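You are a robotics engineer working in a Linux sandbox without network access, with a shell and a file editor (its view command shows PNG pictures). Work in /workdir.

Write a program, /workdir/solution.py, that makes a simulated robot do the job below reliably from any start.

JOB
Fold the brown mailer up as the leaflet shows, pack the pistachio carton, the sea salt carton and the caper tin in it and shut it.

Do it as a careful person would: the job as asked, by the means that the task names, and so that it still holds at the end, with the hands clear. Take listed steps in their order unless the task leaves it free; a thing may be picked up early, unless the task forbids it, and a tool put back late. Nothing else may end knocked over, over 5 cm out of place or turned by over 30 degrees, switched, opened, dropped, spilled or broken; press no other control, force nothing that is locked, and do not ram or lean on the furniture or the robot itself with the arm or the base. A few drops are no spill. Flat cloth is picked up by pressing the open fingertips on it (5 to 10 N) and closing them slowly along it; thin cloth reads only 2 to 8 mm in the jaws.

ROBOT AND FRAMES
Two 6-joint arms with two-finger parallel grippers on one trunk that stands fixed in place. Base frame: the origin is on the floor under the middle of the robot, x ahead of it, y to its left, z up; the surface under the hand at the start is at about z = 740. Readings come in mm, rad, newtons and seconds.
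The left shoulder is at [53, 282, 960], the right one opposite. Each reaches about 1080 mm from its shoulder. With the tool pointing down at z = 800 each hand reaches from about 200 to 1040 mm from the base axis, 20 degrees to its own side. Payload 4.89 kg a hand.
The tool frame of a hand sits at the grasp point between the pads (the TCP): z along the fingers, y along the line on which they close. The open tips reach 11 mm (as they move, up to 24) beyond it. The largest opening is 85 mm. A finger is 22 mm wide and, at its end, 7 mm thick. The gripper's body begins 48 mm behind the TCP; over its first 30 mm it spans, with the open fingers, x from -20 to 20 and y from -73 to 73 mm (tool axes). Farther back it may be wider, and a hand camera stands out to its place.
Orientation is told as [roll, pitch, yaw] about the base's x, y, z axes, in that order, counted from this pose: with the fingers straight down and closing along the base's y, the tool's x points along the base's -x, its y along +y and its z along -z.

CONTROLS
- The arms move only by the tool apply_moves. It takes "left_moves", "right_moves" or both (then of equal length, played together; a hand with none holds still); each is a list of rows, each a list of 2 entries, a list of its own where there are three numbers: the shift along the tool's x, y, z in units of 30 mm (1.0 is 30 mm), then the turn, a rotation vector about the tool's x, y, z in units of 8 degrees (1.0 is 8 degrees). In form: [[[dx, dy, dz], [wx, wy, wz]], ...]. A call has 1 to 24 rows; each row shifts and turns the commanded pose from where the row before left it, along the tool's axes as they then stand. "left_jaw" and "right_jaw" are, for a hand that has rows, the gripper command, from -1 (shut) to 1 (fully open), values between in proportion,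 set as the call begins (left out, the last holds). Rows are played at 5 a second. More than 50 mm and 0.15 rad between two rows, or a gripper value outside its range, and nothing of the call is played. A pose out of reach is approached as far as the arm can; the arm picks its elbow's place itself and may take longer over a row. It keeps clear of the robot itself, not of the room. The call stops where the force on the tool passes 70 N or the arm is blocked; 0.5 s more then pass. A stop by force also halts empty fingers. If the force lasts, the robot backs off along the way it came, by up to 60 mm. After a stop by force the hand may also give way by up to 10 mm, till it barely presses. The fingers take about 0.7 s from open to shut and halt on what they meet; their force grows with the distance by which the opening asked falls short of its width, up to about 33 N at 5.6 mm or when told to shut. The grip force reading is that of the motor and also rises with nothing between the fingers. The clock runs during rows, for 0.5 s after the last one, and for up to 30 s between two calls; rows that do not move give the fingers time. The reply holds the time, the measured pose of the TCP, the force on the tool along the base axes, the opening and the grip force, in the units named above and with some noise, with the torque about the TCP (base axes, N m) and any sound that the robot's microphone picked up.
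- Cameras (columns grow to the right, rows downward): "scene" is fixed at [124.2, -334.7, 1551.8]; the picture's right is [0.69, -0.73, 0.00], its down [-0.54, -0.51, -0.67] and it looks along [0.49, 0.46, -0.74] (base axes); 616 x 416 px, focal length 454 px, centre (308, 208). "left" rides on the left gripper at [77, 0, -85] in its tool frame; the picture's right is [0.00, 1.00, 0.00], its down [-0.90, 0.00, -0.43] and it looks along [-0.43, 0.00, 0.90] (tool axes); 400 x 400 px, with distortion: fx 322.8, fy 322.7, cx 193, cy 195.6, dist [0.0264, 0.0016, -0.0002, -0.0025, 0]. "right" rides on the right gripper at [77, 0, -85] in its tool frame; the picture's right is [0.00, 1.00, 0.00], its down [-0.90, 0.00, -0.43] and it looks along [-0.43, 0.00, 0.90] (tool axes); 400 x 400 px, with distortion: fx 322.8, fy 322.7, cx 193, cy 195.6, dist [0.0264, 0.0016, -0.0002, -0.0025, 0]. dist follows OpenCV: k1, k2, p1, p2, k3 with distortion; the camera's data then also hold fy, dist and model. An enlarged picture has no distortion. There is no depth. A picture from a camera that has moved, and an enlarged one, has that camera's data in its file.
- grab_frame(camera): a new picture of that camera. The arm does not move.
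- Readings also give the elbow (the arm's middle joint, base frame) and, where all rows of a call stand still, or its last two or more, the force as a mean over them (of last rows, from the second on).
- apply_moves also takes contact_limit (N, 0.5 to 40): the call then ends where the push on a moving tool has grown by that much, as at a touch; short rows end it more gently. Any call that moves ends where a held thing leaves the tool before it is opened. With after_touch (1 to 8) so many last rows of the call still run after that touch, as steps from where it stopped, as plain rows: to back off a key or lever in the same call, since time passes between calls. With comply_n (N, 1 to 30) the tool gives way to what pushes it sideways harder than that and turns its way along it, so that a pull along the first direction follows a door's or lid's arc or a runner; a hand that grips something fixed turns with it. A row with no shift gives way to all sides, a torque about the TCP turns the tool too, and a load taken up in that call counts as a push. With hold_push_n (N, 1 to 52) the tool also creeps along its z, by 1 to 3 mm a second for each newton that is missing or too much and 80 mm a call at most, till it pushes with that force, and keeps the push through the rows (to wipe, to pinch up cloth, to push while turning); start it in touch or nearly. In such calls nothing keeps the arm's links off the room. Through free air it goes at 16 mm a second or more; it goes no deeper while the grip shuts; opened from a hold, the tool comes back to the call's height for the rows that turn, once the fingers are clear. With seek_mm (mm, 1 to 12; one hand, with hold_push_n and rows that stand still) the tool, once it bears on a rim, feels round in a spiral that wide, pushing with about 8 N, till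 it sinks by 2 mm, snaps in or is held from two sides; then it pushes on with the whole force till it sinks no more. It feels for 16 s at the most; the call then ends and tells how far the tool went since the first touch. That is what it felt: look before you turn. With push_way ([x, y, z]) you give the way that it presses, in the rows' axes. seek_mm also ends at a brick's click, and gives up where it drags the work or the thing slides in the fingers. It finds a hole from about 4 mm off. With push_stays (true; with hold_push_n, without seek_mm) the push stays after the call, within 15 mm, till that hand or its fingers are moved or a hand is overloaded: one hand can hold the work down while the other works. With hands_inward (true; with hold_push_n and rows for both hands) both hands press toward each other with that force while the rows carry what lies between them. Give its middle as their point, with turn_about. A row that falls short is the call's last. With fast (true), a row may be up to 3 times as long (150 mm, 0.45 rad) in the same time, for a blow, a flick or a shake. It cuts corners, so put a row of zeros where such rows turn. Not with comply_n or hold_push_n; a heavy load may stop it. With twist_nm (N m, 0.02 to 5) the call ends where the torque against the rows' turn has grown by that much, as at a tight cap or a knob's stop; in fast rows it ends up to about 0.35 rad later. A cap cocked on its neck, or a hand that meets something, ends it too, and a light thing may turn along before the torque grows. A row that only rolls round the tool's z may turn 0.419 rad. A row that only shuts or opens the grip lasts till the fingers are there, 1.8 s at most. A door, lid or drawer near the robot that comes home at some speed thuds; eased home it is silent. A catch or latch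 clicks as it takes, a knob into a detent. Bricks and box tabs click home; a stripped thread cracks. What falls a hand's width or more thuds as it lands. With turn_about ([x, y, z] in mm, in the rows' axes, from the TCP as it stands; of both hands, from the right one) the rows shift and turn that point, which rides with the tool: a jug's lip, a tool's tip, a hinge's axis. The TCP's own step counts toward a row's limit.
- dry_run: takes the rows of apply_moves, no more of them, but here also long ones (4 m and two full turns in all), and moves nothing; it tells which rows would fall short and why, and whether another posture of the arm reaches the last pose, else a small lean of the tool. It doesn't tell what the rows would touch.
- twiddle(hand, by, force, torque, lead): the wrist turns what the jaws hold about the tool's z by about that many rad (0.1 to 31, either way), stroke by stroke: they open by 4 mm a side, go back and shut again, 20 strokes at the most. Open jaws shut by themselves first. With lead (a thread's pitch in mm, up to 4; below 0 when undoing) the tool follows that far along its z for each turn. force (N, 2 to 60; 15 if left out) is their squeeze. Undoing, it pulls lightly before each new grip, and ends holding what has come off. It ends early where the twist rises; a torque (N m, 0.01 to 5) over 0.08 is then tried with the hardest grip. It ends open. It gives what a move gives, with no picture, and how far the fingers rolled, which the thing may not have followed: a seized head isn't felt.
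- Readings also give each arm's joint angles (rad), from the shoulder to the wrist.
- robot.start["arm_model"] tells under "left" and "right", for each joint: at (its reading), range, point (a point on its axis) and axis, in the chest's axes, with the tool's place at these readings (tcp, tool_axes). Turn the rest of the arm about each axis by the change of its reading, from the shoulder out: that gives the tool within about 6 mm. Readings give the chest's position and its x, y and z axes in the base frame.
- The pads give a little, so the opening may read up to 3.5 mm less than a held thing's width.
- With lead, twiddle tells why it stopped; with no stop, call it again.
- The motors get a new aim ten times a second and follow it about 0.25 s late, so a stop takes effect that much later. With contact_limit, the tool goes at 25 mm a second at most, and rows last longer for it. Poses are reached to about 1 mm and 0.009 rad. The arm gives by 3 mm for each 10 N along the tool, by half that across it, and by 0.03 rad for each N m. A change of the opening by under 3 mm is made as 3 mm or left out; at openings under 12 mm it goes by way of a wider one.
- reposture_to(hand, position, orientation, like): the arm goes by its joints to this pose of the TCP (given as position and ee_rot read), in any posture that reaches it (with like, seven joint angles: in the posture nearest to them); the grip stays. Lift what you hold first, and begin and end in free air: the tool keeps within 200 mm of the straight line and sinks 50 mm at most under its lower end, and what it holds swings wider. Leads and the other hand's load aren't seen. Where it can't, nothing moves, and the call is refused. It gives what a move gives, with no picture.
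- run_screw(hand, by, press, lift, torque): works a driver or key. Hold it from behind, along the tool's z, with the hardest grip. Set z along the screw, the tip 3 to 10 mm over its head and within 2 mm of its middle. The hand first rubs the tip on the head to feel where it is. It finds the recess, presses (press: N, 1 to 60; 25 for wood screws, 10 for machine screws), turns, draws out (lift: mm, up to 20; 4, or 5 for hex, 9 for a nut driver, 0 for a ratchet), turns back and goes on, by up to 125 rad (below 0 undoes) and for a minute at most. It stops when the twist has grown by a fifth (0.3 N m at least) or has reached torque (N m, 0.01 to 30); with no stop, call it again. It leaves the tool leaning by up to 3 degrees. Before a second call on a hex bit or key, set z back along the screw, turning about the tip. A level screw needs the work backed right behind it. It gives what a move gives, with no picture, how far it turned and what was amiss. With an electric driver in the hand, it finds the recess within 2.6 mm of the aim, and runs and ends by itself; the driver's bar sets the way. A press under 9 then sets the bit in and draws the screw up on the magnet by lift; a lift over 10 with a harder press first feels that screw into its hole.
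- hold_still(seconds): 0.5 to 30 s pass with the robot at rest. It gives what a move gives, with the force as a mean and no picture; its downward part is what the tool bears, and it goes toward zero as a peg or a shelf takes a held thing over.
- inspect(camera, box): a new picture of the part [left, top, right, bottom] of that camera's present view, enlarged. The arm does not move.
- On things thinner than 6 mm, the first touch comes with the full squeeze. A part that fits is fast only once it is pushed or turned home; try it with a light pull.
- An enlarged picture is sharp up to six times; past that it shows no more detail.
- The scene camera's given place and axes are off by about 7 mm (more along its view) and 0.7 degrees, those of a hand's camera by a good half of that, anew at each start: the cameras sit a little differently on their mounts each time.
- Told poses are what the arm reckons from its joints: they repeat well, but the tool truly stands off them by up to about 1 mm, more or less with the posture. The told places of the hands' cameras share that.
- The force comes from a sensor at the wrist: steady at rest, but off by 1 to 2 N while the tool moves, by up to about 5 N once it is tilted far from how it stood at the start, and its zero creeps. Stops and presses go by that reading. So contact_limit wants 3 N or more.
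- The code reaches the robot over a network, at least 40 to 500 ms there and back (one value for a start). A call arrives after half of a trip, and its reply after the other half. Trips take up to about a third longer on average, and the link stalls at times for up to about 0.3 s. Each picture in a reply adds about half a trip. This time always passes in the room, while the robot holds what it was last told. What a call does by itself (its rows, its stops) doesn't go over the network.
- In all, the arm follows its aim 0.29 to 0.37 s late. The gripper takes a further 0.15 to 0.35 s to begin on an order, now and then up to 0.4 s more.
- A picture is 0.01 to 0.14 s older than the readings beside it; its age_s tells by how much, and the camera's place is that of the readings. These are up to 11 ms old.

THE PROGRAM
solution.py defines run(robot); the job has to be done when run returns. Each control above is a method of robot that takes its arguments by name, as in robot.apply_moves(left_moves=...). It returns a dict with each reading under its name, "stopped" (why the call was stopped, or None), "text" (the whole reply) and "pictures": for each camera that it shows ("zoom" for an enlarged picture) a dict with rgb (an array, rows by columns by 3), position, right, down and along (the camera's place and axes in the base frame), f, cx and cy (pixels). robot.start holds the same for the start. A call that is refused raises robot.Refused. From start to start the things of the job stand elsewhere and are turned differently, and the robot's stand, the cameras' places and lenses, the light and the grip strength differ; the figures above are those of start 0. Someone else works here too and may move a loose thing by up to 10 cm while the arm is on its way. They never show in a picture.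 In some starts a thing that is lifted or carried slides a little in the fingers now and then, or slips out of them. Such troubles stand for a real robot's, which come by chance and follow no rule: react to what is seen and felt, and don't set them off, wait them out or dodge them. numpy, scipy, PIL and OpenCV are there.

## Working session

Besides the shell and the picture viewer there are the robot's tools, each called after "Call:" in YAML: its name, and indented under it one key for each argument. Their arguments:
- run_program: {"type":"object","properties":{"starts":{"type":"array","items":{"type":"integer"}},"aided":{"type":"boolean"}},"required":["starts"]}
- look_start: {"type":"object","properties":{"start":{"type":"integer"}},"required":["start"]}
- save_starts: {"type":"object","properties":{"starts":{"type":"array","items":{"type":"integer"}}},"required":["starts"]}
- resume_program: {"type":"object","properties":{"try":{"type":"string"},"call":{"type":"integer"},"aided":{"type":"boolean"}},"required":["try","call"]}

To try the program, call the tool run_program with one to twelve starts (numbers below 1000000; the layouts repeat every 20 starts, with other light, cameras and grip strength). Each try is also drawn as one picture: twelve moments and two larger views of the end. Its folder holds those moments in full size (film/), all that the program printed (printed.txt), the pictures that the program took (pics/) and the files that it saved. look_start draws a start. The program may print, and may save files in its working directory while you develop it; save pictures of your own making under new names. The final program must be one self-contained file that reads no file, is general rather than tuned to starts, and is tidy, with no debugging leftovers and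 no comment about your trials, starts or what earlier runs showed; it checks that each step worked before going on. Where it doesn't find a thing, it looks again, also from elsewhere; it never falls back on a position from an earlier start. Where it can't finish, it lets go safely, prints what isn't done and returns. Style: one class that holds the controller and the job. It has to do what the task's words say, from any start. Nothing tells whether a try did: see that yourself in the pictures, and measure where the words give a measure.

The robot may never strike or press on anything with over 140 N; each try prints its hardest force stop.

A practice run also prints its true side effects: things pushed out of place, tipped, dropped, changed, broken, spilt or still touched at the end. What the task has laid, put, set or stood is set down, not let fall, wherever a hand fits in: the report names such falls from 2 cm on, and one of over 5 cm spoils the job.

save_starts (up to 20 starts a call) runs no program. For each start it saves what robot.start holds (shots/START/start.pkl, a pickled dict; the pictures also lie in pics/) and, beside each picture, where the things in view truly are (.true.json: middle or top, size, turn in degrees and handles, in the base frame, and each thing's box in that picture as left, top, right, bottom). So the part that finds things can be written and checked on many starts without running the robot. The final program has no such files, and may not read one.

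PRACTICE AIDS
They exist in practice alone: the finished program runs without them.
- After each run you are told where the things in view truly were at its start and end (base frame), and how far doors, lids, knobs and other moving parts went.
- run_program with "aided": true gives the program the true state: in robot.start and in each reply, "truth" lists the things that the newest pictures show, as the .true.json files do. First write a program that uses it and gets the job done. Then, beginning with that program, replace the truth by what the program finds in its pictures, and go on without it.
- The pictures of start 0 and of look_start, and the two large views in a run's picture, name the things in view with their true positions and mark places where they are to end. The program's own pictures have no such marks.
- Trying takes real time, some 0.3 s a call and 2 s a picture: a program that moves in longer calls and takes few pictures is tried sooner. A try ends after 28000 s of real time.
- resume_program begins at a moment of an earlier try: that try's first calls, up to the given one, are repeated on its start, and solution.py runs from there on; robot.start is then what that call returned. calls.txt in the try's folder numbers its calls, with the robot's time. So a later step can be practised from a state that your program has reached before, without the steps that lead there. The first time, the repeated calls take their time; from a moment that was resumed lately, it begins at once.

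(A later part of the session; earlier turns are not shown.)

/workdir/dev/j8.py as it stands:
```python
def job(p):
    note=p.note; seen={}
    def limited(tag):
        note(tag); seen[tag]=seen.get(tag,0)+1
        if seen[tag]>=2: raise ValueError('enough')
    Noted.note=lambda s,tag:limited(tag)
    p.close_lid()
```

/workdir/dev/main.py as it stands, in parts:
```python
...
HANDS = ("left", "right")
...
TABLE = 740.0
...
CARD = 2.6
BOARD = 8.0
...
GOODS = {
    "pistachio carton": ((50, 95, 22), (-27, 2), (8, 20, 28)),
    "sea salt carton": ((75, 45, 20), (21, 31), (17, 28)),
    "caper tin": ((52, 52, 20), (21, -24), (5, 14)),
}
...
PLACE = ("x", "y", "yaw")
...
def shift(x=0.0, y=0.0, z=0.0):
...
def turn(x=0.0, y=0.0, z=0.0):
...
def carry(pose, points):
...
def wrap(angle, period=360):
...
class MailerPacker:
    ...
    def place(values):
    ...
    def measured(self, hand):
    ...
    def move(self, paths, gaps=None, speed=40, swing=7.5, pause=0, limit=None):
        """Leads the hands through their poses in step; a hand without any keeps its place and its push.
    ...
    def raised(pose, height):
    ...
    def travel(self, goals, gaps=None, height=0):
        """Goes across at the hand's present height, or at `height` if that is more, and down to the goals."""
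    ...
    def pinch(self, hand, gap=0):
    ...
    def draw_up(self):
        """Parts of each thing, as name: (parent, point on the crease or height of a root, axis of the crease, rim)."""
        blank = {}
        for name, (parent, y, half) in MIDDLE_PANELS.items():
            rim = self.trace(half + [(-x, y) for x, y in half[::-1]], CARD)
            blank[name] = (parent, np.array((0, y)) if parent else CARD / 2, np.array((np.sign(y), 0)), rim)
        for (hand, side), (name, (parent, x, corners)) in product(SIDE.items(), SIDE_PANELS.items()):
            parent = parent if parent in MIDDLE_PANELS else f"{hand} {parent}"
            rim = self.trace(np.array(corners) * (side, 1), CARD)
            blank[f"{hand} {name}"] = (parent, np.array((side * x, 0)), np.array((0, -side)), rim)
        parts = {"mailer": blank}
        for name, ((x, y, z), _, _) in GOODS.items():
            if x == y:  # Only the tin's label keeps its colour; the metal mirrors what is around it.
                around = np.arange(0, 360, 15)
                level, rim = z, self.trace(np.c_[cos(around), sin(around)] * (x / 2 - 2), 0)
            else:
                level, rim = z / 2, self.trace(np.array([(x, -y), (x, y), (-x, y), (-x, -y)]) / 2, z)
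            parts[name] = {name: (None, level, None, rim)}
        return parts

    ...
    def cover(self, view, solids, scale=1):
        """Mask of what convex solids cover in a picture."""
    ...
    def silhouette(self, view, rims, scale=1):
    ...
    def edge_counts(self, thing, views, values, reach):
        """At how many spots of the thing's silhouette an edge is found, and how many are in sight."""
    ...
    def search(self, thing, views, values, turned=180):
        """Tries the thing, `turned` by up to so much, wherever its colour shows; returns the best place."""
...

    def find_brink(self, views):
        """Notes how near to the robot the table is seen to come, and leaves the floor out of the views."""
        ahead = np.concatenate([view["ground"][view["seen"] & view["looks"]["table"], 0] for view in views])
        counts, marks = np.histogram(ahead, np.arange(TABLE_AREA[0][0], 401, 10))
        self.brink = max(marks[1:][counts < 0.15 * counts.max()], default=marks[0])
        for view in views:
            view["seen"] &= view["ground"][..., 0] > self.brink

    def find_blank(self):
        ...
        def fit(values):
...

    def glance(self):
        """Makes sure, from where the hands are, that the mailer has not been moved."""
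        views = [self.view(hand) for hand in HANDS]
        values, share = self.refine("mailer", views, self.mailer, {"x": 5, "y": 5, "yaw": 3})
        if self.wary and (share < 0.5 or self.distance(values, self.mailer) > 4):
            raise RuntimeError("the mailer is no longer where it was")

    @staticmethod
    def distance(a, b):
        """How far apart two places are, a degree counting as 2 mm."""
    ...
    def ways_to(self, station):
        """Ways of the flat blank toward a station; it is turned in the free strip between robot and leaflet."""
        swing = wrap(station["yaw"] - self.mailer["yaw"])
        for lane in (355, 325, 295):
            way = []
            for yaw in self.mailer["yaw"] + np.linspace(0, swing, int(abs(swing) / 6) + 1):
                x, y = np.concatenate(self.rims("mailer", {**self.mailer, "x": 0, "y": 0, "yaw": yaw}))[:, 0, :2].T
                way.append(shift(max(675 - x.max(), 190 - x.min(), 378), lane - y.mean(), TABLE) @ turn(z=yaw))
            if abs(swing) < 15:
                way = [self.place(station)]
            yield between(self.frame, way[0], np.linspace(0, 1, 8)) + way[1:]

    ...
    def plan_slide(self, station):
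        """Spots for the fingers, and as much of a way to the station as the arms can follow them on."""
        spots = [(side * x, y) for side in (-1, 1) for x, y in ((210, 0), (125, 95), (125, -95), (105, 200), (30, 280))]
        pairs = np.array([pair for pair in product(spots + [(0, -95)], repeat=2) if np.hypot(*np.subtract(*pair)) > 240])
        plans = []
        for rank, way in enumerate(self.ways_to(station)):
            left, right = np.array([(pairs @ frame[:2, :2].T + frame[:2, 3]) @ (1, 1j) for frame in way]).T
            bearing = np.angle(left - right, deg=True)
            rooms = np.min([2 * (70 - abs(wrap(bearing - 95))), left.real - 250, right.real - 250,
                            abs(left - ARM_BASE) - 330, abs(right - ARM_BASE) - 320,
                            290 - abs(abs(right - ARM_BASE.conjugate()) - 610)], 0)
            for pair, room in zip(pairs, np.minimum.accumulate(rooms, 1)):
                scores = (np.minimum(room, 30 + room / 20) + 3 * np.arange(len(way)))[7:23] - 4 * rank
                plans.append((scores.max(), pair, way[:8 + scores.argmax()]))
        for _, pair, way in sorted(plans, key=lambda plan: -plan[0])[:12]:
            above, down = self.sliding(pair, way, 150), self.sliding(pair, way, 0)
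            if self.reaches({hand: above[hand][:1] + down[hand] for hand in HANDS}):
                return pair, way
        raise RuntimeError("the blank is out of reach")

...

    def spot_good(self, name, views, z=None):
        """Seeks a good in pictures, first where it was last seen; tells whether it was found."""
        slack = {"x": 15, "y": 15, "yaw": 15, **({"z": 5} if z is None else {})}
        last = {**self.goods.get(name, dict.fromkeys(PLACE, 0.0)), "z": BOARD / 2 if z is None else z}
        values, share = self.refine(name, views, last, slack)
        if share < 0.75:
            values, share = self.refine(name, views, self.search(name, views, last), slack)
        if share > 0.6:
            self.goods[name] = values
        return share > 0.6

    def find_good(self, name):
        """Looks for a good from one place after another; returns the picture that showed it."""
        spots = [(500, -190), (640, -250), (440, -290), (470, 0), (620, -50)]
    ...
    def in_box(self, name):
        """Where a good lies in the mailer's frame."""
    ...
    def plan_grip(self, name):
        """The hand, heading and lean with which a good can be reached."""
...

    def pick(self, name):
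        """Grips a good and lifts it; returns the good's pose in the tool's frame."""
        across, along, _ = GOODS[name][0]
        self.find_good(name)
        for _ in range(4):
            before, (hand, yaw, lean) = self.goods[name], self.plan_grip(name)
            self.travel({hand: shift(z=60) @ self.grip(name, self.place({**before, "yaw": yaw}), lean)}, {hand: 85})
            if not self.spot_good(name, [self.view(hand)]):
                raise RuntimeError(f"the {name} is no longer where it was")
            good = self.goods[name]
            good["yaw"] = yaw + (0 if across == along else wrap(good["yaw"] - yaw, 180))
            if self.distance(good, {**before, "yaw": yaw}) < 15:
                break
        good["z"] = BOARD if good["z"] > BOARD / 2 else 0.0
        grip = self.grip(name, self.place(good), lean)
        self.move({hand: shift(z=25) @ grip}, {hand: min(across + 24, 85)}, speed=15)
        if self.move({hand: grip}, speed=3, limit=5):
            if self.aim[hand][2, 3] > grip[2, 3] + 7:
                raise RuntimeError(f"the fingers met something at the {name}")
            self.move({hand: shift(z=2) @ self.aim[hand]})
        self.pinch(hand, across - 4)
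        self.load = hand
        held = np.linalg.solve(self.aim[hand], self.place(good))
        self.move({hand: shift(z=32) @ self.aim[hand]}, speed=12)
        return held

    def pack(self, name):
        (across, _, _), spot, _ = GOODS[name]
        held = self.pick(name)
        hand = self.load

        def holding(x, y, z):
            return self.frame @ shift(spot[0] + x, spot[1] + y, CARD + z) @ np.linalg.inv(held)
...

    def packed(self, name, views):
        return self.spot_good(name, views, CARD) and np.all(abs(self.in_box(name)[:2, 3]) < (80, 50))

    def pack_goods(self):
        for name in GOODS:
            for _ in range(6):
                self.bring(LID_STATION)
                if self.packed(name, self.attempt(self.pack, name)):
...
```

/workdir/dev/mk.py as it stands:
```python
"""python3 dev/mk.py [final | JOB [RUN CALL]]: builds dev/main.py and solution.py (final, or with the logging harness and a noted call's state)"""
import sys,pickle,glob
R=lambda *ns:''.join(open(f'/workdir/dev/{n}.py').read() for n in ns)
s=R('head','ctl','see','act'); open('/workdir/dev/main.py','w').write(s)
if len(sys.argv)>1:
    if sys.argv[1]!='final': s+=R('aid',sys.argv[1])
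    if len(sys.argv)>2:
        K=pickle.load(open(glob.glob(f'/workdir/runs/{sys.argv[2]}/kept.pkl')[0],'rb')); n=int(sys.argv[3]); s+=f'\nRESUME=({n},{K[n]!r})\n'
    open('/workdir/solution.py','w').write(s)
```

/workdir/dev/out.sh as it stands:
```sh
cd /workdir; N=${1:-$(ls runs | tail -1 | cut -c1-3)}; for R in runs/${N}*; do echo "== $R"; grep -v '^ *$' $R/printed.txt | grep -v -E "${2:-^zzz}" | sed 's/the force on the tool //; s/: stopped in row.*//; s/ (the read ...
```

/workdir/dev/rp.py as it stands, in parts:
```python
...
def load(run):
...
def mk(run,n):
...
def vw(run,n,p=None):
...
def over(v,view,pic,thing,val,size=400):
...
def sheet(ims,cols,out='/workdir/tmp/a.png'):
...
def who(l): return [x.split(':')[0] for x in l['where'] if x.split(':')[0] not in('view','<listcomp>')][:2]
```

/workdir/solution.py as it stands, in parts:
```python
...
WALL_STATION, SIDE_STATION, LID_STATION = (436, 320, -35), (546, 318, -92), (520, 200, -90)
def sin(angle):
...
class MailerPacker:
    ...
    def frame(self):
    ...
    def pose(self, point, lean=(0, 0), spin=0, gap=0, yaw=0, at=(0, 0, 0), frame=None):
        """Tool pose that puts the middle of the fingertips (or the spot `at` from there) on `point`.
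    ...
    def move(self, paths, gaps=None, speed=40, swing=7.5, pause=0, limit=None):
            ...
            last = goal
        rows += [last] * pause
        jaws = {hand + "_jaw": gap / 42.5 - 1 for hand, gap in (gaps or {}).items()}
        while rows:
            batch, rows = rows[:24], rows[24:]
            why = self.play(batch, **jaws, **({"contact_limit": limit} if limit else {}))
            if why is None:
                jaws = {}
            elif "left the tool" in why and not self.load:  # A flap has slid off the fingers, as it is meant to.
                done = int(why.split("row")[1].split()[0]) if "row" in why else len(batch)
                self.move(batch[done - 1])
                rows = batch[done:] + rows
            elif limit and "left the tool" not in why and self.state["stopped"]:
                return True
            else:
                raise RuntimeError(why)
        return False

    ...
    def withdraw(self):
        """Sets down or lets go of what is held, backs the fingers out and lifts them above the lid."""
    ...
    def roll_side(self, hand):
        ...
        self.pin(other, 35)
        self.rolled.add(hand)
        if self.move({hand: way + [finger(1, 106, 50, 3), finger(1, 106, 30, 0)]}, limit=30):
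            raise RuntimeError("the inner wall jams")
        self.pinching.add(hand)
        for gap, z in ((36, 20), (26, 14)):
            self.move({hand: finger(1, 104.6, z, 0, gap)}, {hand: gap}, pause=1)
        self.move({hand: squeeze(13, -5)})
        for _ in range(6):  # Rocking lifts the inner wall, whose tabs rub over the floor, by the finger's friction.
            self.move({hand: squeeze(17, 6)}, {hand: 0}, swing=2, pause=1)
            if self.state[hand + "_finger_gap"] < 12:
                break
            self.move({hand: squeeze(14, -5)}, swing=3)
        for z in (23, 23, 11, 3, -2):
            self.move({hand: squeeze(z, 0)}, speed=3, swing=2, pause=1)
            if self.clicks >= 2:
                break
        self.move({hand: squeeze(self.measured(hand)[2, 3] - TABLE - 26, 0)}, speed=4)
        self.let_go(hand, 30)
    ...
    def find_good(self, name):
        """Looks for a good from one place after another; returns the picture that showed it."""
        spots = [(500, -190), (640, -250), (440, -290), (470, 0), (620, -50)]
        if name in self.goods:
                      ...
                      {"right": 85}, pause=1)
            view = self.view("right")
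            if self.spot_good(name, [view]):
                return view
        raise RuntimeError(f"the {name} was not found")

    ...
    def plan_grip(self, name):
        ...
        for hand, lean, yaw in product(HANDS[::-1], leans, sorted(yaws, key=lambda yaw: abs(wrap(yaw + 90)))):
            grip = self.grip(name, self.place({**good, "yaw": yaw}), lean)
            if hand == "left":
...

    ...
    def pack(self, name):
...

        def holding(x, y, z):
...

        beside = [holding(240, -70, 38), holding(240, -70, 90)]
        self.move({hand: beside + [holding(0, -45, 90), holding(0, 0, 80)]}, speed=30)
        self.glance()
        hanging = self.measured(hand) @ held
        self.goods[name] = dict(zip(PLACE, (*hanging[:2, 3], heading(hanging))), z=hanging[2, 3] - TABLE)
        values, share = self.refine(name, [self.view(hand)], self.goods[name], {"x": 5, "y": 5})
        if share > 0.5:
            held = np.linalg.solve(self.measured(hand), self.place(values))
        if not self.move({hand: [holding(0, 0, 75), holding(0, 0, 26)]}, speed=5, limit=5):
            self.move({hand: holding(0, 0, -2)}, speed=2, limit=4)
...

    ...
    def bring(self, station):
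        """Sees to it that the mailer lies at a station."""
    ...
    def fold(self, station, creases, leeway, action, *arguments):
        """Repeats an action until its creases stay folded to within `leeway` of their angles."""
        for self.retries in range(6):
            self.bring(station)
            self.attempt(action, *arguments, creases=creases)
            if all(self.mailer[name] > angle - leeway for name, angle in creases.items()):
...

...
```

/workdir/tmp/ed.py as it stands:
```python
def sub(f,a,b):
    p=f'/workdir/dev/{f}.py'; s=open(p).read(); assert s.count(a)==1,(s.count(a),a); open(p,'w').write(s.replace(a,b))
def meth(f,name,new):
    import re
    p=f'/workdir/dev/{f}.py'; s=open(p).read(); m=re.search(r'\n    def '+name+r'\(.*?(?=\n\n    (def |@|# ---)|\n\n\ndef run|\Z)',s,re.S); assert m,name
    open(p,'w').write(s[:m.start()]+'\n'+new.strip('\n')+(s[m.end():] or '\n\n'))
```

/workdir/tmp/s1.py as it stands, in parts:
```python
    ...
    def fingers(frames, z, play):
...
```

View /workdir/tmp/a.png

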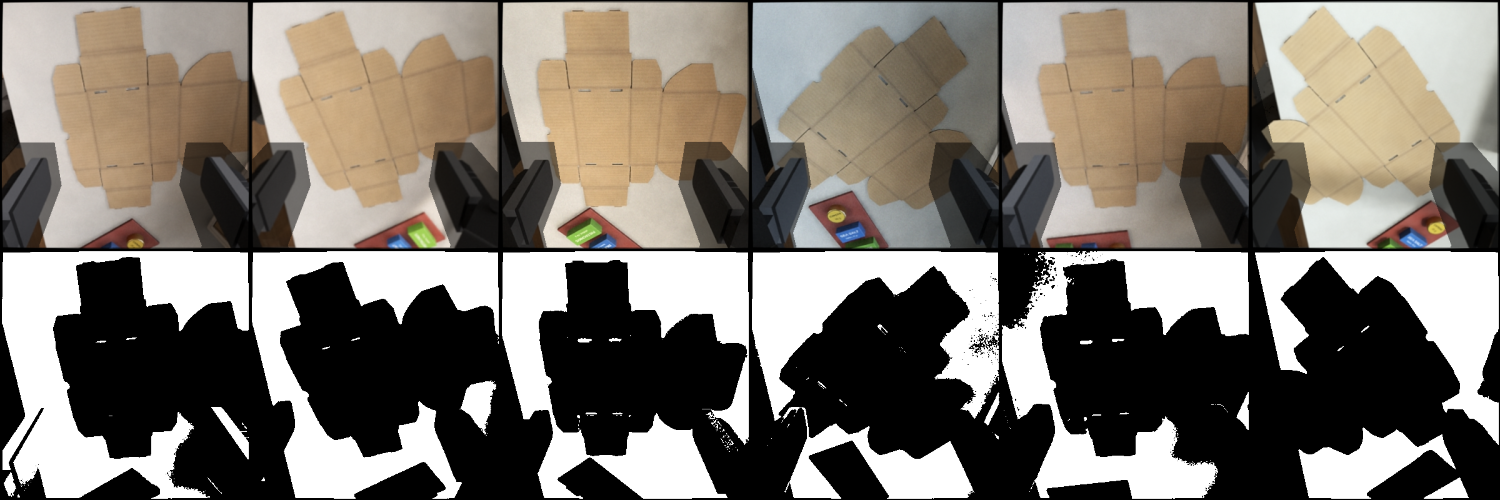

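```bash
cd /workdir/tmp && cat > e4.py <<'E'
from ed import *
meth('act','find_brink','''
    def find_brink(self, views):
        """Notes how near to the robot the table is seen to come, and leaves the floor out of the views."""
        ahead = np.concatenate([view["ground"][view["seen"] & view["looks"]["table"], 0] for view in views])
        self.brink = min(np.percentile(np.r_[ahead, 400], 1), 400)
        for view in views:
            view["seen"] &= view["ground"][..., 0] > self.brink
''')
meth('see','fill','''
    def fill(self, thing, views, values):
        """The share of a thing's silhouette, as far as it is in sight, that has its colour."""
        rims = self.rims(thing, values)
        looks = np.concatenate([view["looks"][thing][view["seen"] & (self.silhouette(view, rims) > 0)] for view in views])
        return np.sum(looks > 0.5) / (len(looks) + 100)
''')
meth('act','glance','''
    def glance(self):
        """Makes sure, from where the hands are, that the mailer has not been moved."""
        found, shown = self.edge_counts("mailer", [self.view(hand) for hand in HANDS], self.mailer, 10)
        if self.wary and found < 0.6 * shown - 1:
            raise RuntimeError("the mailer is no longer where it was")
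''')
sub('act','190 - x.min(), 378)','190 - x.min(), 378, self.brink + 90)')
sub('act','''way.append(shift(max(675 - x.max(), 190 - x.min(), 378, self.brink + 90), lane - y.mean(), TABLE) @ turn(z=yaw))''',
'''ahead = max(675 - x.max(), 190 - x.min(), 378, self.brink + 90)
                way.append(shift(ahead, lane - y.mean(), TABLE) @ turn(z=yaw))''')
sub('act','''left.real - 250, right.real - 250,
''','''np.minimum(left.real, right.real) - max(250, self.brink),
''')
meth('act','spot_good','''
    def spot_good(self, name, views, z=None):
        """Seeks a good in pictures, first where it was last seen; tells whether it was found."""
        slack = {"x": 15, "y": 15, "yaw": 15, **({"z": 5} if z is None else {})}
        last = {**self.goods.get(name, dict.fromkeys(PLACE, 0.0)), "z": BOARD / 2 if z is None else z}
        values, share = self.refine(name, views, last, slack)
        if min(share, self.fill(name, views, values)) < 0.75:
            values, share = self.refine(name, views, self.search(name, views, last, 90), slack)
        found = share > (0.55 if z is None else 0.2) and self.fill(name, views, values) > 0.6
        if found:
            self.goods[name] = values
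        return found
''')
meth('act','packed','''
    def packed(self, name, views):
        """Tells whether the views show a good through the opening of the box."""
        opening = carry(self.frame, list(product((-93, 93), (-61, 61), [68])))
        inside = [{**view, "seen": view["seen"] & (self.cover(view, [opening]) > 0)} for view in views]
        return self.spot_good(name, inside, CARD) and np.all(abs(self.in_box(name)[:2, 3]) < (85, 55))
''')
E
python3 e4.py; cd ..; cat > dev/evg.py <<'E'
"""goods: offline check of spot_good / packed on saved pictures"""
import os; os.environ['OMP_NUM_THREADS']=os.environ['OPENBLAS_NUM_THREADS']='1'
import sys; sys.path.insert(0,'/workdir/dev')
from rp import *
cv2.setNumThreads(1)
def one(r):
  L,G,looks,K=load(r); out=[]; first=min([l['n'] for l in G if who(l)[0]=='find_good'],default=1e9)
  for l in G:
    w=who(l)[0]; n=l['n']
    if n<first or w=='glance' or (w=='lookout' and l['camera']=='left'): continue
    for name in GOODS:
        p=mk(r,n); p.brink=getattr(p,'brink',210); V=[vw(r,k,p)[1] for k in([n-1,n] if w=='lookout' else [n])]
        if name not in l['all']: continue
        t=l['all'][name]; tv=dict(x=t['centre'][0],y=t['centre'][1],z=t['centre'][2]-740-GOODS[name][0][2]/2,yaw=t['yaw'])
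        S=p.silhouette(V[-1],p.rims(name,tv))>0; vis=(S&V[-1]['seen']).sum()
        rf=p.refine; sh=[]
        def refine(*a,**k): x=rf(*a,**k); sh.append((x[1],p.fill(name,a[1],x[0]))); return x
        p.refine=refine; inb=np.all(abs(carry(np.linalg.inv(p.frame),t['centre'])[:2])<(100,64))
        if w=='lookout':
            if p.mailer['lid']>30: continue
            ok=p.packed(name,V); want=inb
        elif w=='find_good': p.goods.pop(name,0); ok=p.spot_good(name,V); want=None if 0<vis<1300 or inb else vis>0
        else:
            if np.linalg.norm((p.measured(l['camera'])[:3,3]-t['centre'])[:2])>35: continue
            p.goods[name]={**tv,'x':tv['x']+2,'y':tv['y']-1}; ok=p.spot_good(name,V,tv['z'] if w=='pack' else None); want=True
        e=[p.goods[name][k]-tv[k] for k in'xy']+[0 if 'tin' in name else wrap(p.goods[name]['yaw']-tv['yaw'],180)] if ok else [0]*3
        out.append((r,n,w,name[:4],bool(ok),want,np.round(e,1),np.round(sh[-1],2)))
  return out
from multiprocessing import Pool
R=sum(Pool(2).map(one,sys.argv[1:],1),[]); E={}
for r,n,w,name,ok,want,e,sh in R:
    if (want is not None and ok!=want) or abs(e).max()>(12 if w=='find_good' else 3.5): print(r,n,w,name,ok,want,e,sh)
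    if ok and want: E.setdefault((w,name),[]).append([*abs(e),*sh])
for k,v in sorted(E.items()): v=np.array(v); print(k,len(v),'err',v[:,:3].max(0),'min share,fill',v[:,3:].min(0))
E
time python3 dev/evg.py 031_start{15,16,18,5,4,11}
```

```text
031_start15 229 find_good pist True True [ 7.9 -0.1 89.9] [0.98 0.82]
031_start15 232 pick pist True True [  0.8  -0.6 -89.8] [1.   0.93]
031_start15 235 pick pist True True [  0.8  -0.9 -89.7] [1.   0.92]
031_start15 244 pack pist True True [  1.5  -0.4 -89. ] [0.81 0.9 ]
031_start15 254 lookout pist True True [-0.5  0.4 89.8] [0.99 0.82]
031_start15 266 lookout pist True True [ -0.2   1.7 -89.5] [0.99 0.85]
031_start15 268 find_good sea  True True [14.6 -3.2 -0.1] [1.   0.87]
031_start15 289 lookout pist True True [ 0.2  1.5 89.9] [0.98 0.85]
031_start15 296 pick cape True True [-3.9  0.2  0. ] [1.   0.93]
031_start15 305 pack cape True True [-13.6  -0.3   0. ] [0.41 0.75]
031_start15 315 lookout pist True True [  0.1   1.3 -88.9] [0.98 0.87]
031_start15 317 find_good pist True None [  3.7   7.9 -89.3] [1.   0.85]
031_start15 317 find_good cape True None [-12.9 -16.6   0. ] [1.   0.89]
031_start15 320 pick cape True True [-7.  -0.6  0. ] [0.71 0.81]
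031_start15 323 pick cape True True [-7.1  0.6  0. ] [0.66 0.73]
031_start15 337 lookout pist False True [0 0 0] [0.55 0.72]
031_start15 337 lookout sea  False True [0 0 0] [0. 0.]
031_start15 345 lookout pist True True [  0.2   1.3 -89.7] [1.   0.85]
031_start15 348 lookout pist True True [-0.4  1.6 90. ] [1.   0.87]
031_start15 351 lookout pist True True [ 1.2  0.9 89.9] [0.92 0.77]
031_start15 351 lookout sea  True True [ 16.9 -12.6 -88.8] [0.59 0.68]
031_start15 359 lookout pist False True [0 0 0] [0.97 0.8 ]
031_start15 362 lookout pist False True [0 0 0] [1.   0.83]
031_start15 365 lookout pist False True [0 0 0] [0.89 0.74]
031_start16 210 find_good pist True True [-0.1 -0.4 89.8] [1.   0.93]
031_start16 215 pick pist True True [ 0.8 -0.9 89.7] [1.   0.95]
031_start16 224 pack pist True True [  1.3  -1.2 -89.9] [0.8  0.89]
031_start16 234 lookout pist True True [  1.3  -0.4 -89.9] [0.98 0.86]
031_start16 246 lookout pist True True [  0.9   0.9 -89.8] [1.   0.86]
031_start16 272 lookout pist True True [ 1.   1.1 90. ] [1.   0.87]
031_start16 274 find_good pist True None [  2.4   4.8 -89.7] [1.   0.85]
031_start16 304 lookout pist True True [  1.1   0.6 -90. ] [1.   0.87]
031_start16 309 pick cape True True [-5.4 -0.4  0. ] [1.  0.8]
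031_start16 314 lookout pist True True [ 1.1  0.6 89.7] [1.   0.88]
031_start16 319 pick cape True True [-5.1 -0.1  0. ] [1.   0.83]
031_start16 324 lookout pist True True [  1.3   0.8 -89.7] [1.   0.88]
031_start16 329 pick cape True True [-5.2 -0.1  0. ] [1.   0.83]
031_start16 334 lookout pist True True [  1.2   0.5 -89.9] [1.   0.88]
031_start18 243 find_good pist True True [-0.4 -1.6 89.8] [1.   0.93]
031_start18 246 pick pist True True [-0.9 -1.6 89.8] [1.   0.94]
031_start18 254 pack pist True True [ 0.1 -1.7 89.9] [0.85 0.91]
031_start18 264 lookout pist True True [  0.9   0.2 -89.9] [1.   0.87]
031_start18 276 lookout pist True True [ -0.5  -0.1 -88.5] [1.   0.91]
031_start18 299 lookout pist True True [  0.2  -0.5 -89.8] [0.98 0.91]
031_start18 304 pick cape True True [-6.5 -0.5  0. ] [1.  0.9]
031_start18 309 lookout pist True True [ 0.9 -1.2 89.3] [0.84 0.91]
031_start18 314 pick cape True True [-6.6 -0.5  0. ] [1.  0.9]
031_start18 319 lookout pist True True [  0.2  -0.7 -89.9] [1.   0.92]
031_start18 324 pick cape True True [-6.3 -0.4  0. ] [1.  0.9]
031_start18 329 lookout pist True True [  0.4  -0.4 -89.6] [0.98 0.91]
031_start5 212 find_good pist True True [-0.1 -0.  90. ] [1.   0.92]
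031_start5 212 find_good cape True None [-12.4  -6.4   0. ] [1.   0.79]
031_start5 215 pick pist True True [ -0.5  -0.2 -89.7] [1.   0.93]
031_start5 223 pack pist True True [ 1.1 -0.8 89.9] [1.   0.91]
031_start5 233 lookout pist True True [  0.5   0.4 -90. ] [1.   0.84]
031_start5 245 lookout pist True True [  0.5   0.6 -89.5] [0.98 0.87]
031_start5 247 find_good cape True None [-13.1  -6.4   0. ] [1.   0.78]
031_start5 268 lookout pist True True [  0.3   0.4 -89.9] [1.   0.86]
031_start5 270 find_good cape True None [-13.   -6.3   0. ] [1.   0.79]
031_start5 275 pick cape True True [-6.5 -1.1  0. ] [0.97 0.87]
031_start5 280 lookout pist True True [  0.8   0.4 -89.5] [1.   0.87]
031_start5 285 pick cape True True [-6.6 -1.2  0. ] [1.   0.87]
031_start5 290 lookout pist True True [  0.8   0.4 -89.8] [0.98 0.88]
031_start5 295 pick cape True True [-6.7 -1.   0. ] [1.   0.88]
031_start5 300 lookout pist True True [  0.6   0.3 -89.6] [1.   0.88]
031_start4 256 find_good pist True True [  1.5  -2.3 -89.6] [0.98 0.92]
031_start4 256 find_good cape True None [-12.1  -3.6   0. ] [1.   0.85]
031_start4 259 pick pist True True [  0.5  -0.5 -89.5] [1.   0.92]
031_start4 267 pack pist True True [  0.5   0.1 -89.6] [0.96 0.9 ]
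031_start4 277 lookout pist True True [  0.5   0.4 -89.8] [1.   0.88]
031_start4 289 lookout pist True True [  0.5  -0.1 -89.3] [0.97 0.88]
031_start4 301 lookout pist True True [  1.2   0.2 -89.6] [1.   0.88]
031_start4 313 lookout pist True True [ 1.4  0.1 89.9] [0.84 0.88]
031_start11 217 find_good pist True True [ -1.1   0.5 -89.4] [1.   0.93]
031_start11 220 pick pist True True [  0.5  -0.7 -89.7] [1.   0.93]
031_start11 228 pack pist True True [  0.2  -1.  -90. ] [0.88 0.88]
031_start11 238 lookout pist True True [ 0.6  0.9 89.7] [0.98 0.83]
031_start11 250 lookout pist True True [  0.3   1.3 -87.4] [1.   0.87]
031_start11 262 lookout pist True True [ -0.4   0.3 -88.9] [1.   0.87]
031_start11 274 lookout pist True True [ -0.8   0.3 -89.7] [1.   0.87]
('find_good', 'cape') 11 err [ 5.2 10.4  0. ] min share,fill [1.   0.83]
('find_good', 'pist') 6 err [ 7.9  2.3 90. ] min share,fill [0.98 0.82]
('find_good', 'sea ') 12 err [14.6  3.2  1.4] min share,fill [0.98 0.87]
('lookout', 'cape') 1 err [2.4 0.5 0. ] min share,fill [0.57 0.93]
('lookout', 'pist') 34 err [ 1.4  1.7 90. ] min share,fill [0.84 0.77]
('lookout', 'sea ') 20 err [16.9 12.6 88.8] min share,fill [0.59 0.68]
('pack', 'cape') 1 err [13.6  0.3  0. ] min share,fill [0.41 0.75]
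('pack', 'pist') 6 err [ 1.5  1.7 90. ] min share,fill [0.8  0.88]
('pack', 'sea ') 4 err [2.8 1.6 0.8] min share,fill [0.54 0.89]
('pick', 'cape') 12 err [7.1 1.2 0. ] min share,fill [0.66 0.73]
('pick', 'pist') 7 err [ 0.9  1.6 89.8] min share,fill [1.   0.92]
('pick', 'sea ') 5 err [1.9 0.9 0.6] min share,fill [0.97 0.92]
real	0m14.944s
user	0m27.048s
sys	0m0.629s
```

```bash
cd /workdir/tmp && cat > e5.py <<'E'
from ed import *
sub('see','''            if x == y:  # Only the tin's label keeps its colour; the metal mirrors what is around it.''','''            if x == y:  # Only the tin's top keeps its colour; its side mirrors what is around it.''')
sub('see','* (x / 2 - 2), 0)','* x / 2, 0)')
meth('act','spot_good','''
    def spot_good(self, name, views, z=None):
        """Seeks a good in pictures, where it was last seen and elsewhere; tells whether it was found."""
        slack = {"x": 15, "y": 15, "yaw": 15, **({"z": 5} if z is None else {})}
        last = {**self.goods.get(name, dict.fromkeys(PLACE, 0.0)), "z": BOARD / 2 if z is None else z}
        fits = [self.refine(name, views, seed, slack) for seed in (last, self.search(name, views, last, 90))]
        values, share = max(fits, key=lambda fit: fit[1] + self.fill(name, views, fit[0]))
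        found = share > (0.55 if z is None else 0.2) and self.fill(name, views, values) > 0.55
        if found:
            self.goods[name] = values
        return found
''')
meth('act','pick','''
    def pick(self, name):
        """Closes in on a good with a look from each height, grips it and lifts it a little."""
        across, along, _ = GOODS[name][0]
        self.find_good(name)
        for _ in range(5):
            hand, yaw, lean = self.plan_grip(name)
            good = {**self.goods[name], "yaw": yaw}
            for height, gap in ((60, 85), (25, min(across + 24, 85))):
                self.travel({hand: shift(z=height) @ self.grip(name, self.place(good), lean)}, {hand: gap})
                if not self.spot_good(name, [self.view(hand)]):
                    raise RuntimeError(f"the {name} is no longer where it was")
                before, good = good, self.goods[name]
                good["yaw"] = yaw + (0 if across == along else wrap(good["yaw"] - yaw, 180))
                good["z"] = BOARD if good["z"] > BOARD / 2 else 0.0
                if self.distance(good, before) > 20:
                    self.move({hand: self.raised(self.aim[hand], 200)})
                    break
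            else:
                break
        grip = self.grip(name, self.place(good), lean)
        if self.move({hand: grip}, speed=3, limit=5):
            if self.aim[hand][2, 3] > grip[2, 3] + 7:
                raise RuntimeError(f"the fingers met something at the {name}")
            self.move({hand: shift(z=2) @ self.aim[hand]})
        self.pinch(hand, across - 4)
        if self.state[hand + "_finger_gap"] < across - 2.7:
            raise RuntimeError(f"the fingers missed the {name}")
        self.load = hand
        good["z"] += 32
        self.move({hand: shift(z=32) @ self.aim[hand]}, speed=12)
''')
E
python3 e5.py; cd ..; sed -i "s/yaw=t\['yaw'\])$/yaw=t['yaw']+90*('pist' in name))/" dev/evg.py; python3 dev/evg.py 031_start{15,16,18,5,4,11} | grep -v "15 3[3-6]"
```

```text
031_start15 268 find_good sea  True True [14.6 -3.2 -0.1] [1.   0.87]
('find_good', 'cape') 18 err [2.4 5.8 0. ] min share,fill [1.   0.82]
('find_good', 'pist') 6 err [7.9 2.3 0.6] min share,fill [0.98 0.82]
('find_good', 'sea ') 12 err [14.6  3.2  1.4] min share,fill [0.98 0.87]
('lookout', 'cape') 1 err [0.4 0.3 0. ] min share,fill [0.8  0.94]
('lookout', 'pist') 34 err [1.4 1.7 2.6] min share,fill [0.84 0.77]
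('lookout', 'sea ') 20 err [16.9 12.6 88.8] min share,fill [0.59 0.68]
('pack', 'cape') 1 err [0.8 0.2 0. ] min share,fill [0.39 0.76]
('pack', 'pist') 6 err [1.5 1.7 1. ] min share,fill [0.8  0.88]
('pack', 'sea ') 4 err [2.8 1.6 0.8] min share,fill [0.54 0.89]
('pick', 'cape') 12 err [3.1 1.1 0. ] min share,fill [0.67 0.73]
('pick', 'pist') 7 err [0.9 1.6 0.5] min share,fill [1.   0.92]
('pick', 'sea ') 5 err [1.9 0.9 0.6] min share,fill [0.95 0.92]
```

```bash
cd /workdir/tmp && cat > e6.py <<'E'
from ed import *
sub('act','''        if found:
            self.goods[name] = values
''','''        if found:
            across, along, _ = GOODS[name][0]
            self.goods[name] = {**values, "yaw": last["yaw"] + (across != along) * wrap(values["yaw"] - last["yaw"], 180)}
''')
sub('act','''"""Looks for a good from one place after another; returns the picture that showed it."""''','''"""Looks for a good from one place after another."""''')
sub('act','''            view = self.view("right")
            if self.spot_good(name, [view]):
                return view
''','''            if self.spot_good(name, [self.view("right")]):
                return
''')
meth('act','pick','''
    def close_in(self, name):
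        """Brings a hand down to just over a good, with a look from each height; returns the hand and its grip."""
        opening = min(GOODS[name][0][0] + (24, 10)[self.retries % 2], 85)
        for _ in range(4):
            self.find_good(name)
            if np.all(abs(self.in_box(name)[:2, 3]) < (125, 85)):
                raise RuntimeError(f"the {name} lies too close to the walls")
            hand, self.goods[name]["yaw"], lean = self.plan_grip(name)
            for height, gap in ((60, 85), (25, opening)):
                before = self.goods[name]
                self.travel({hand: shift(z=height) @ self.grip(name, before, lean)}, {hand: gap})
                if not self.spot_good(name, [self.view(hand)]) or self.distance(self.goods[name], before) > 22:
                    break
            else:
                return hand, self.grip(name, self.goods[name], lean)
            self.withdraw()
        raise RuntimeError(f"the {name} does not stay in sight")

    def pick(self, name):
        """Grips a good and lifts it a little; returns the good's pose in the tool's frame."""
        across = GOODS[name][0][0]
        hand, grip = self.close_in(name)
        if self.move({hand: [shift(z=22) @ grip, grip]}, speed=3, limit=5):
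            if self.aim[hand][2, 3] > grip[2, 3] + 7:
                raise RuntimeError(f"the fingers met something at the {name}")
            self.move({hand: shift(z=2) @ self.aim[hand]})
        self.pinch(hand, across - 4)
        if self.state[hand + "_grasp_force"] < 3:
            raise RuntimeError(f"the fingers missed the {name}")
        self.load = hand
        held = np.linalg.solve(self.aim[hand], self.resting(self.goods[name]))
        self.move({hand: shift(z=32) @ self.aim[hand]}, speed=12)
        return held
''')
meth('act','grip','''
    def resting(self, good):
        """The pose of a good on the board or on the table, whichever it was seen nearer to."""
        return self.place({**good, "z": BOARD * (good["z"] > BOARD / 3)})

    def grip(self, name, good, lean):
        return self.pose((0, 0, 3.5 + 11 * sin(lean)), (0, -lean), gap=GOODS[name][0][0], frame=self.resting(good))
''')
sub('act','grip = self.grip(name, self.place({**good, "yaw": yaw}), lean)','grip = self.grip(name, {**good, "yaw": yaw}, lean)')
sub('act','''        beside = [holding(240, -70, 38), holding(240, -70, 90)]
        self.move({hand: beside + [holding(0, -45, 90), holding(0, 0, 80)]}, speed=30)
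        self.glance()
''','''        self.move({hand: holding(240, -70, 38)}, speed=30)
        self.glance()
''')
sub('act','''        values, share = self.refine(name, [self.view(hand)], self.goods[name], {"x": 5, "y": 5})
        if share > 0.5:
            held = np.linalg.solve(self.measured(hand), self.place(values))
''','''        if self.spot_good(name, [self.view(hand)], self.goods[name]["z"]):  # It may have slid in the fingers.
            held = np.linalg.solve(self.measured(hand), self.place(self.goods[name]))
        self.move({hand: [holding(240, -70, 90), holding(0, -45, 90), holding(0, 0, 80)]}, speed=30)
''')
sub('ctl','''            elif "left the tool" in why and not self.load:  # A flap has slid off the fingers, as it is meant to.
''','''            elif self.load and self.state[self.load + "_grasp_force"] < 2:
                self.load = None
                raise RuntimeError("the load slipped out of the fingers")
            elif "left the tool" in why:  # A flap has slid off the fingers, as it is meant to.
''')
sub('ctl','''elif limit and "left the tool" not in why and self.state["stopped"]:''','''elif limit and self.state["stopped"]:''')
sub('act','''            for _ in range(6):
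                self.bring(LID_STATION)
                if self.packed(''','''            for self.retries in range(6):
                self.bring(LID_STATION)
                if self.packed(''')
E
python3 e6.py; cd ..; sed -i 's/>=2/>=3/' dev/j8.py; python3 dev/mk.py j8 031_start15 315; python3 -c "import ast;ast.parse(open('solution.py').read())"
```

```text
(no output)
```

Call:
resume_program:
  try: "031_start15"
  call: 315
  aided: true

```text
start 15: the program ran to its end; ended at 952 s after 83 calls; force stops 0; side effects: none; picture: runs/033_start15/film.png
truly, at the start (base frame, mm): brown mailer middle [557.0, 102.0, 741.0], turned -73.0 degrees; pistachio carton middle [750.0, -250.0, 759.0], turned 122.0 degrees; brown mailer inside top [561.0, 104.0, 743.0], turned -73.0 degrees; sea salt carton middle [685.0, -296.0, 758.0], turned 125.0 degrees; caper tin middle [615.0, -345.0, 758.0], turned 125.0 degrees; red parts board middle [685.0, -296.0, 744.0], turned 125.0 degrees; brown mailer front wall middle [464.0, 74.0, 741.0], turned to 0.0 degrees (shut 90.0, open 0.0); salt shaker middle [595.0, -640.0, 771.0], turned 90.0 degrees; brown mailer back wall middle [651.0, 131.0, 741.0], turned to -0.0 degrees (shut 90.0, open 0.0); vinegar cruet middle [675.0, -640.0, 785.0], turned 90.0 degrees; brown mailer left outer wall middle [517.0, 234.0, 741.0], turned to 0.0 degrees (shut 90.0, open 0.0); oil cruet middle [515.0, -640.0, 785.0], turned 90.0 degrees; brown mailer left front ear middle [427.0, 197.0, 741.0], turned to -0.0 degrees (shut 90.0, open 0.0); brown mailer left back ear middle [612.0, 254.0, 741.0], turned to 0.0 degrees (shut 90.0, open 0.0); brown mailer right outer wall middle [597.0, -29.0, 741.0], turned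 to 0.0 degrees (shut 90.0, open 0.0); brown mailer left wall top middle [506.0, 270.0, 741.0], turned to 0.0 degrees (shut 90.0, open 0.0)
truly, at the end (base frame, mm): brown mailer right wall top middle [510.0, 105.0, 810.0], turned to 86.6 degrees (shut 90.0, open 0.0); brown mailer left wall top middle [503.0, 305.0, 810.0], turned to 84.6 degrees (shut 90.0, open 0.0); brown mailer right lid wing middle [510.0, 114.0, 782.0], turned to 92.2 degrees (shut 90.0, open 0.0); brown mailer left lid wing middle [504.0, 296.0, 782.0], turned to 93.2 degrees (shut 90.0, open 0.0); brown mailer right outer wall middle [510.0, 102.0, 776.0], turned to 89.6 degrees (shut 90.0, open 0.0); brown mailer right inner wall middle [510.0, 109.0, 776.0], turned to 92.8 degrees (shut 90.0, open 0.0); brown mailer lid middle [507.0, 205.0, 807.0], turned to 91.0 degrees (shut 90.0, open 0.0); brown mailer left inner wall middle [503.0, 302.0, 777.0], turned to 94.8 degrees (shut 90.0, open 0.0); brown mailer left outer wall middle [503.0, 309.0, 776.0], turned to 89.6 degrees (shut 90.0, open 0.0); brown mailer back wall middle [570.0, 208.0, 776.0], turned to 91.1 degrees (shut 90.0, open 0.0); brown mailer front wall middle [442.0, 203.0, 775.0], turned to 89.2 degrees (shut 90.0, open 0.0); brown mailer tuck flap middle [445.0, 203.0, 774.0], turned to 88.6 degrees (shut 90.0, open 0.0)
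truly, parts that move: brown mailer front wall turns from 90 (shut) to 0 (open) degrees: 0 at the start, 0 to 91.1 on the way, 89.2 at the end; brown mailer back wall turns from 90 (shut) to 0 (open) degrees: -0 at the start, -0 to 91.1 on the way, 91.1 at the end; brown mailer left outer wall turns from 90 (shut) to 0 (open) degrees: 0 at the start, 0 to 89.6 on the way, 89.6 at the end; brown mailer left front ear turns from 90 (shut) to 0 (open) degrees: -0 at the start, -0 to 89.6 on the way, 89.6 at the end; brown mailer left back ear turns from 90 (shut) to 0 (open) degrees: 0 at the start, 0 to 89.6 on the way, 89.6 at the end; brown mailer right outer wall turns from 90 (shut) to 0 (open) degrees: 0 at the start, 0 to 89.6 on the way, 89.6 at the end; brown mailer left wall top turns from 90 (shut) to 0 (open) degrees: 0 at the start, 0 to 84.6 on the way, 84.6 at the end; brown mailer tuck flap turns from 90 (shut) to 0 (open) degrees: 1 at the start, 0.2 to 111.4 on the way, 88.6 at the end
```

```bash
cd /workdir && sh dev/out.sh
```

```text
== runs/033_start15
#335 fold_wing_righ M=517,202,-90 lbe=90(saw 115) liw=95(saw 90) low=90 lwt=85(saw 90) riw=93 rlw=92 row=90(saw 95) rwt=87;#355 fold_wing_left M=514,203,-89 llw=93 rbe=90;#372 fold_tuck rfe=90 tf=35;#398 shut M=507,205,-88 bw=91 fw=89 lid=91(saw 83) pc@-62,-2,14/-89 tf=89(saw 84);
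```

```bash
cd /workdir && python3 dev/lg.py 033_start15 356 398 lid tf | cut -c1-130 | awk 'NR%1==0' | grep -v -E "withdraw|lookout|travel"; cat > tmp/t.py <<'E'
import sys; sys.path.insert(0,'/workdir/dev')
from rp import *
ims=[]
L,G,looks,K=load('033_start15')
for n in (371,372,397,398):
    p,v,pic,l=vw('033_start15',n); m=pickle.loads(K[min(k for k in K if k>=l['n'])])['mailer']; ims.append(over(p,v,pic,'mailer',m,640)[150:620,130:510])
sheet(ims,4)
E
python3 tmp/t.py
```

```text
359 approach:554 M 514,203,741,-89,0 L -240,112,124 F -0,4,0 g0 R 14,75,317 F 0,1,1 g60 lid=-1 tf=1 
360 back_up:955 M 514,203,741,-89,0 L -44,110,58 F -0,3,0 g0 R 14,75,317 F 0,0,1 g60 lid=-1 tf=1 
361 back_up:956 M 514,203,741,-89,0 L -44,83,58 F 0,3,0 g0 R 14,75,317 F 0,0,1 g60 lid=-1 tf=1 
362 fold_tuck:965 M 514,203,741,-89,0 L -44,83,58 F 0,3,0 g0 R -15,72,252 F 1,1,1 g60 lid=-1 tf=1 
363 pinch:238 M 515,202,742,-89,0 L -45,82,58 F 0,3,0 g0 R -16,71,253 F 1,0,1 g3 lid=-1 tf=0 
364 fold_tuck:967 M 516,201,742,-90,0 L -47,81,58 F 1,5,0 g0 R -16,10,207 F 1,1,2 g3 lid=-0 tf=78 
365 fold_tuck:968 M 515,203,742,-89,0 L -44,82,58 F 0,4,0 g0 R -15,37,244 F 1,0,1 g3 lid=-1 tf=35 
366 let_go:247 M 515,203,741,-89,0 L -44,82,58 F 1,4,0 g0 R -15,37,244 F 1,0,1 g62 lid=-1 tf=35 
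367 fold_tuck:970 M 515,203,741,-89,0 L -239,109,123 F 0,4,0 g0 R 11,7,289 F 0,0,0 g62 lid=-1 tf=35 
376 approach:554 M 515,203,741,-89,0 L -239,111,123 F 0,4,1 g0 R -32,93,287 F -0,-1,1 g62 lid=-1 tf=35 
377 back_up:955 M 515,203,741,-89,0 L -44,111,58 F 0,4,0 g0 R -32,93,287 F 0,-1,1 g62 lid=-1 tf=35 
378 back_up:956 M 515,203,741,-89,0 L -44,84,58 F -0,4,0 g0 R -32,93,287 F 0,-1,0 g62 lid=-1 tf=35 
379 shut:984 M 515,203,741,-89,0 L -45,83,58 F -0,4,0 g0 R -32,53,240 F 1,0,1 g62 lid=6 tf=47 
380 shut:984 M 515,203,741,-89,0 L -45,83,58 F -1,4,0 g0 R -33,30,212 F 0,-1,4 g62 lid=12 tf=78 
381 shut:984 M 515,203,741,-89,0 L -45,83,58 F -1,4,0 g0 R -33,8,188 F 1,-1,4 g63 lid=24 tf=88 
382 shut:984 M 515,203,741,-89,0 L -45,83,58 F -1,4,0 g0 R -33,-4,165 F 0,-2,5 g63 lid=35 tf=98 
383 shut:984 M 518,203,741,-90,0 L -46,79,58 F -0,4,1 g0 R -32,-19,137 F 1,-3,4 g63 lid=49 tf=107 
384 shut:984 M 518,203,741,-90,0 L -46,79,58 F -0,5,1 g0 R -32,-26,119 F 0,-3,3 g63 lid=59 tf=109 
385 shut:984 M 516,204,741,-89,0 L -44,82,58 F -0,3,0 g0 R -32,-25,107 F 2,-1,5 g64 lid=67 tf=111 
386 shut:989 M 516,205,741,-90,0 L -44,81,58 F -0,3,0 g0 R -31,-27,103 F 2,-1,9 g64 lid=74 tf=108 
387 shut:989 M 516,205,741,-90,0 L -44,81,58 F -0,3,0 g0 R -30,-27,104 F 5,-1,17 g65 lid=76 tf=102 
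388 shut:989 M 516,205,741,-90,0 L -44,81,58 F -0,3,0 g0 R -31,-27,103 F 5,1,21 g66 lid=78 tf=99 
389 shut:989 M 512,205,741,-89,0 L -43,86,58 F 1,4,0 g0 R -31,-23,93 F -0,-1,3 g61 lid=91 tf=89 STOP stopped in row 3 (right hand)
390 shut:989 M 512,205,741,-89,0 L -43,87,58 F -0,4,-0 g0 R -31,-23,93 F -0,1,7 g61 lid=91 tf=89 
391 shut:989 M 507,205,741,-88,0 L -41,93,58 F 0,4,-1 g0 R -32,-17,90 F -1,3,7 g62 lid=91 tf=89 
392 shut:991 M 507,205,741,-88,0 L -41,93,58 F 0,4,-0 g0 R -32,-18,160 F -0,-0,-0 g60 lid=91 tf=89 
393 shut:992 M 507,205,741,-88,0 L -236,124,124 F 1,3,0 g0 R -32,-18,160 F -0,1,0 g60 lid=91 tf=89 
```

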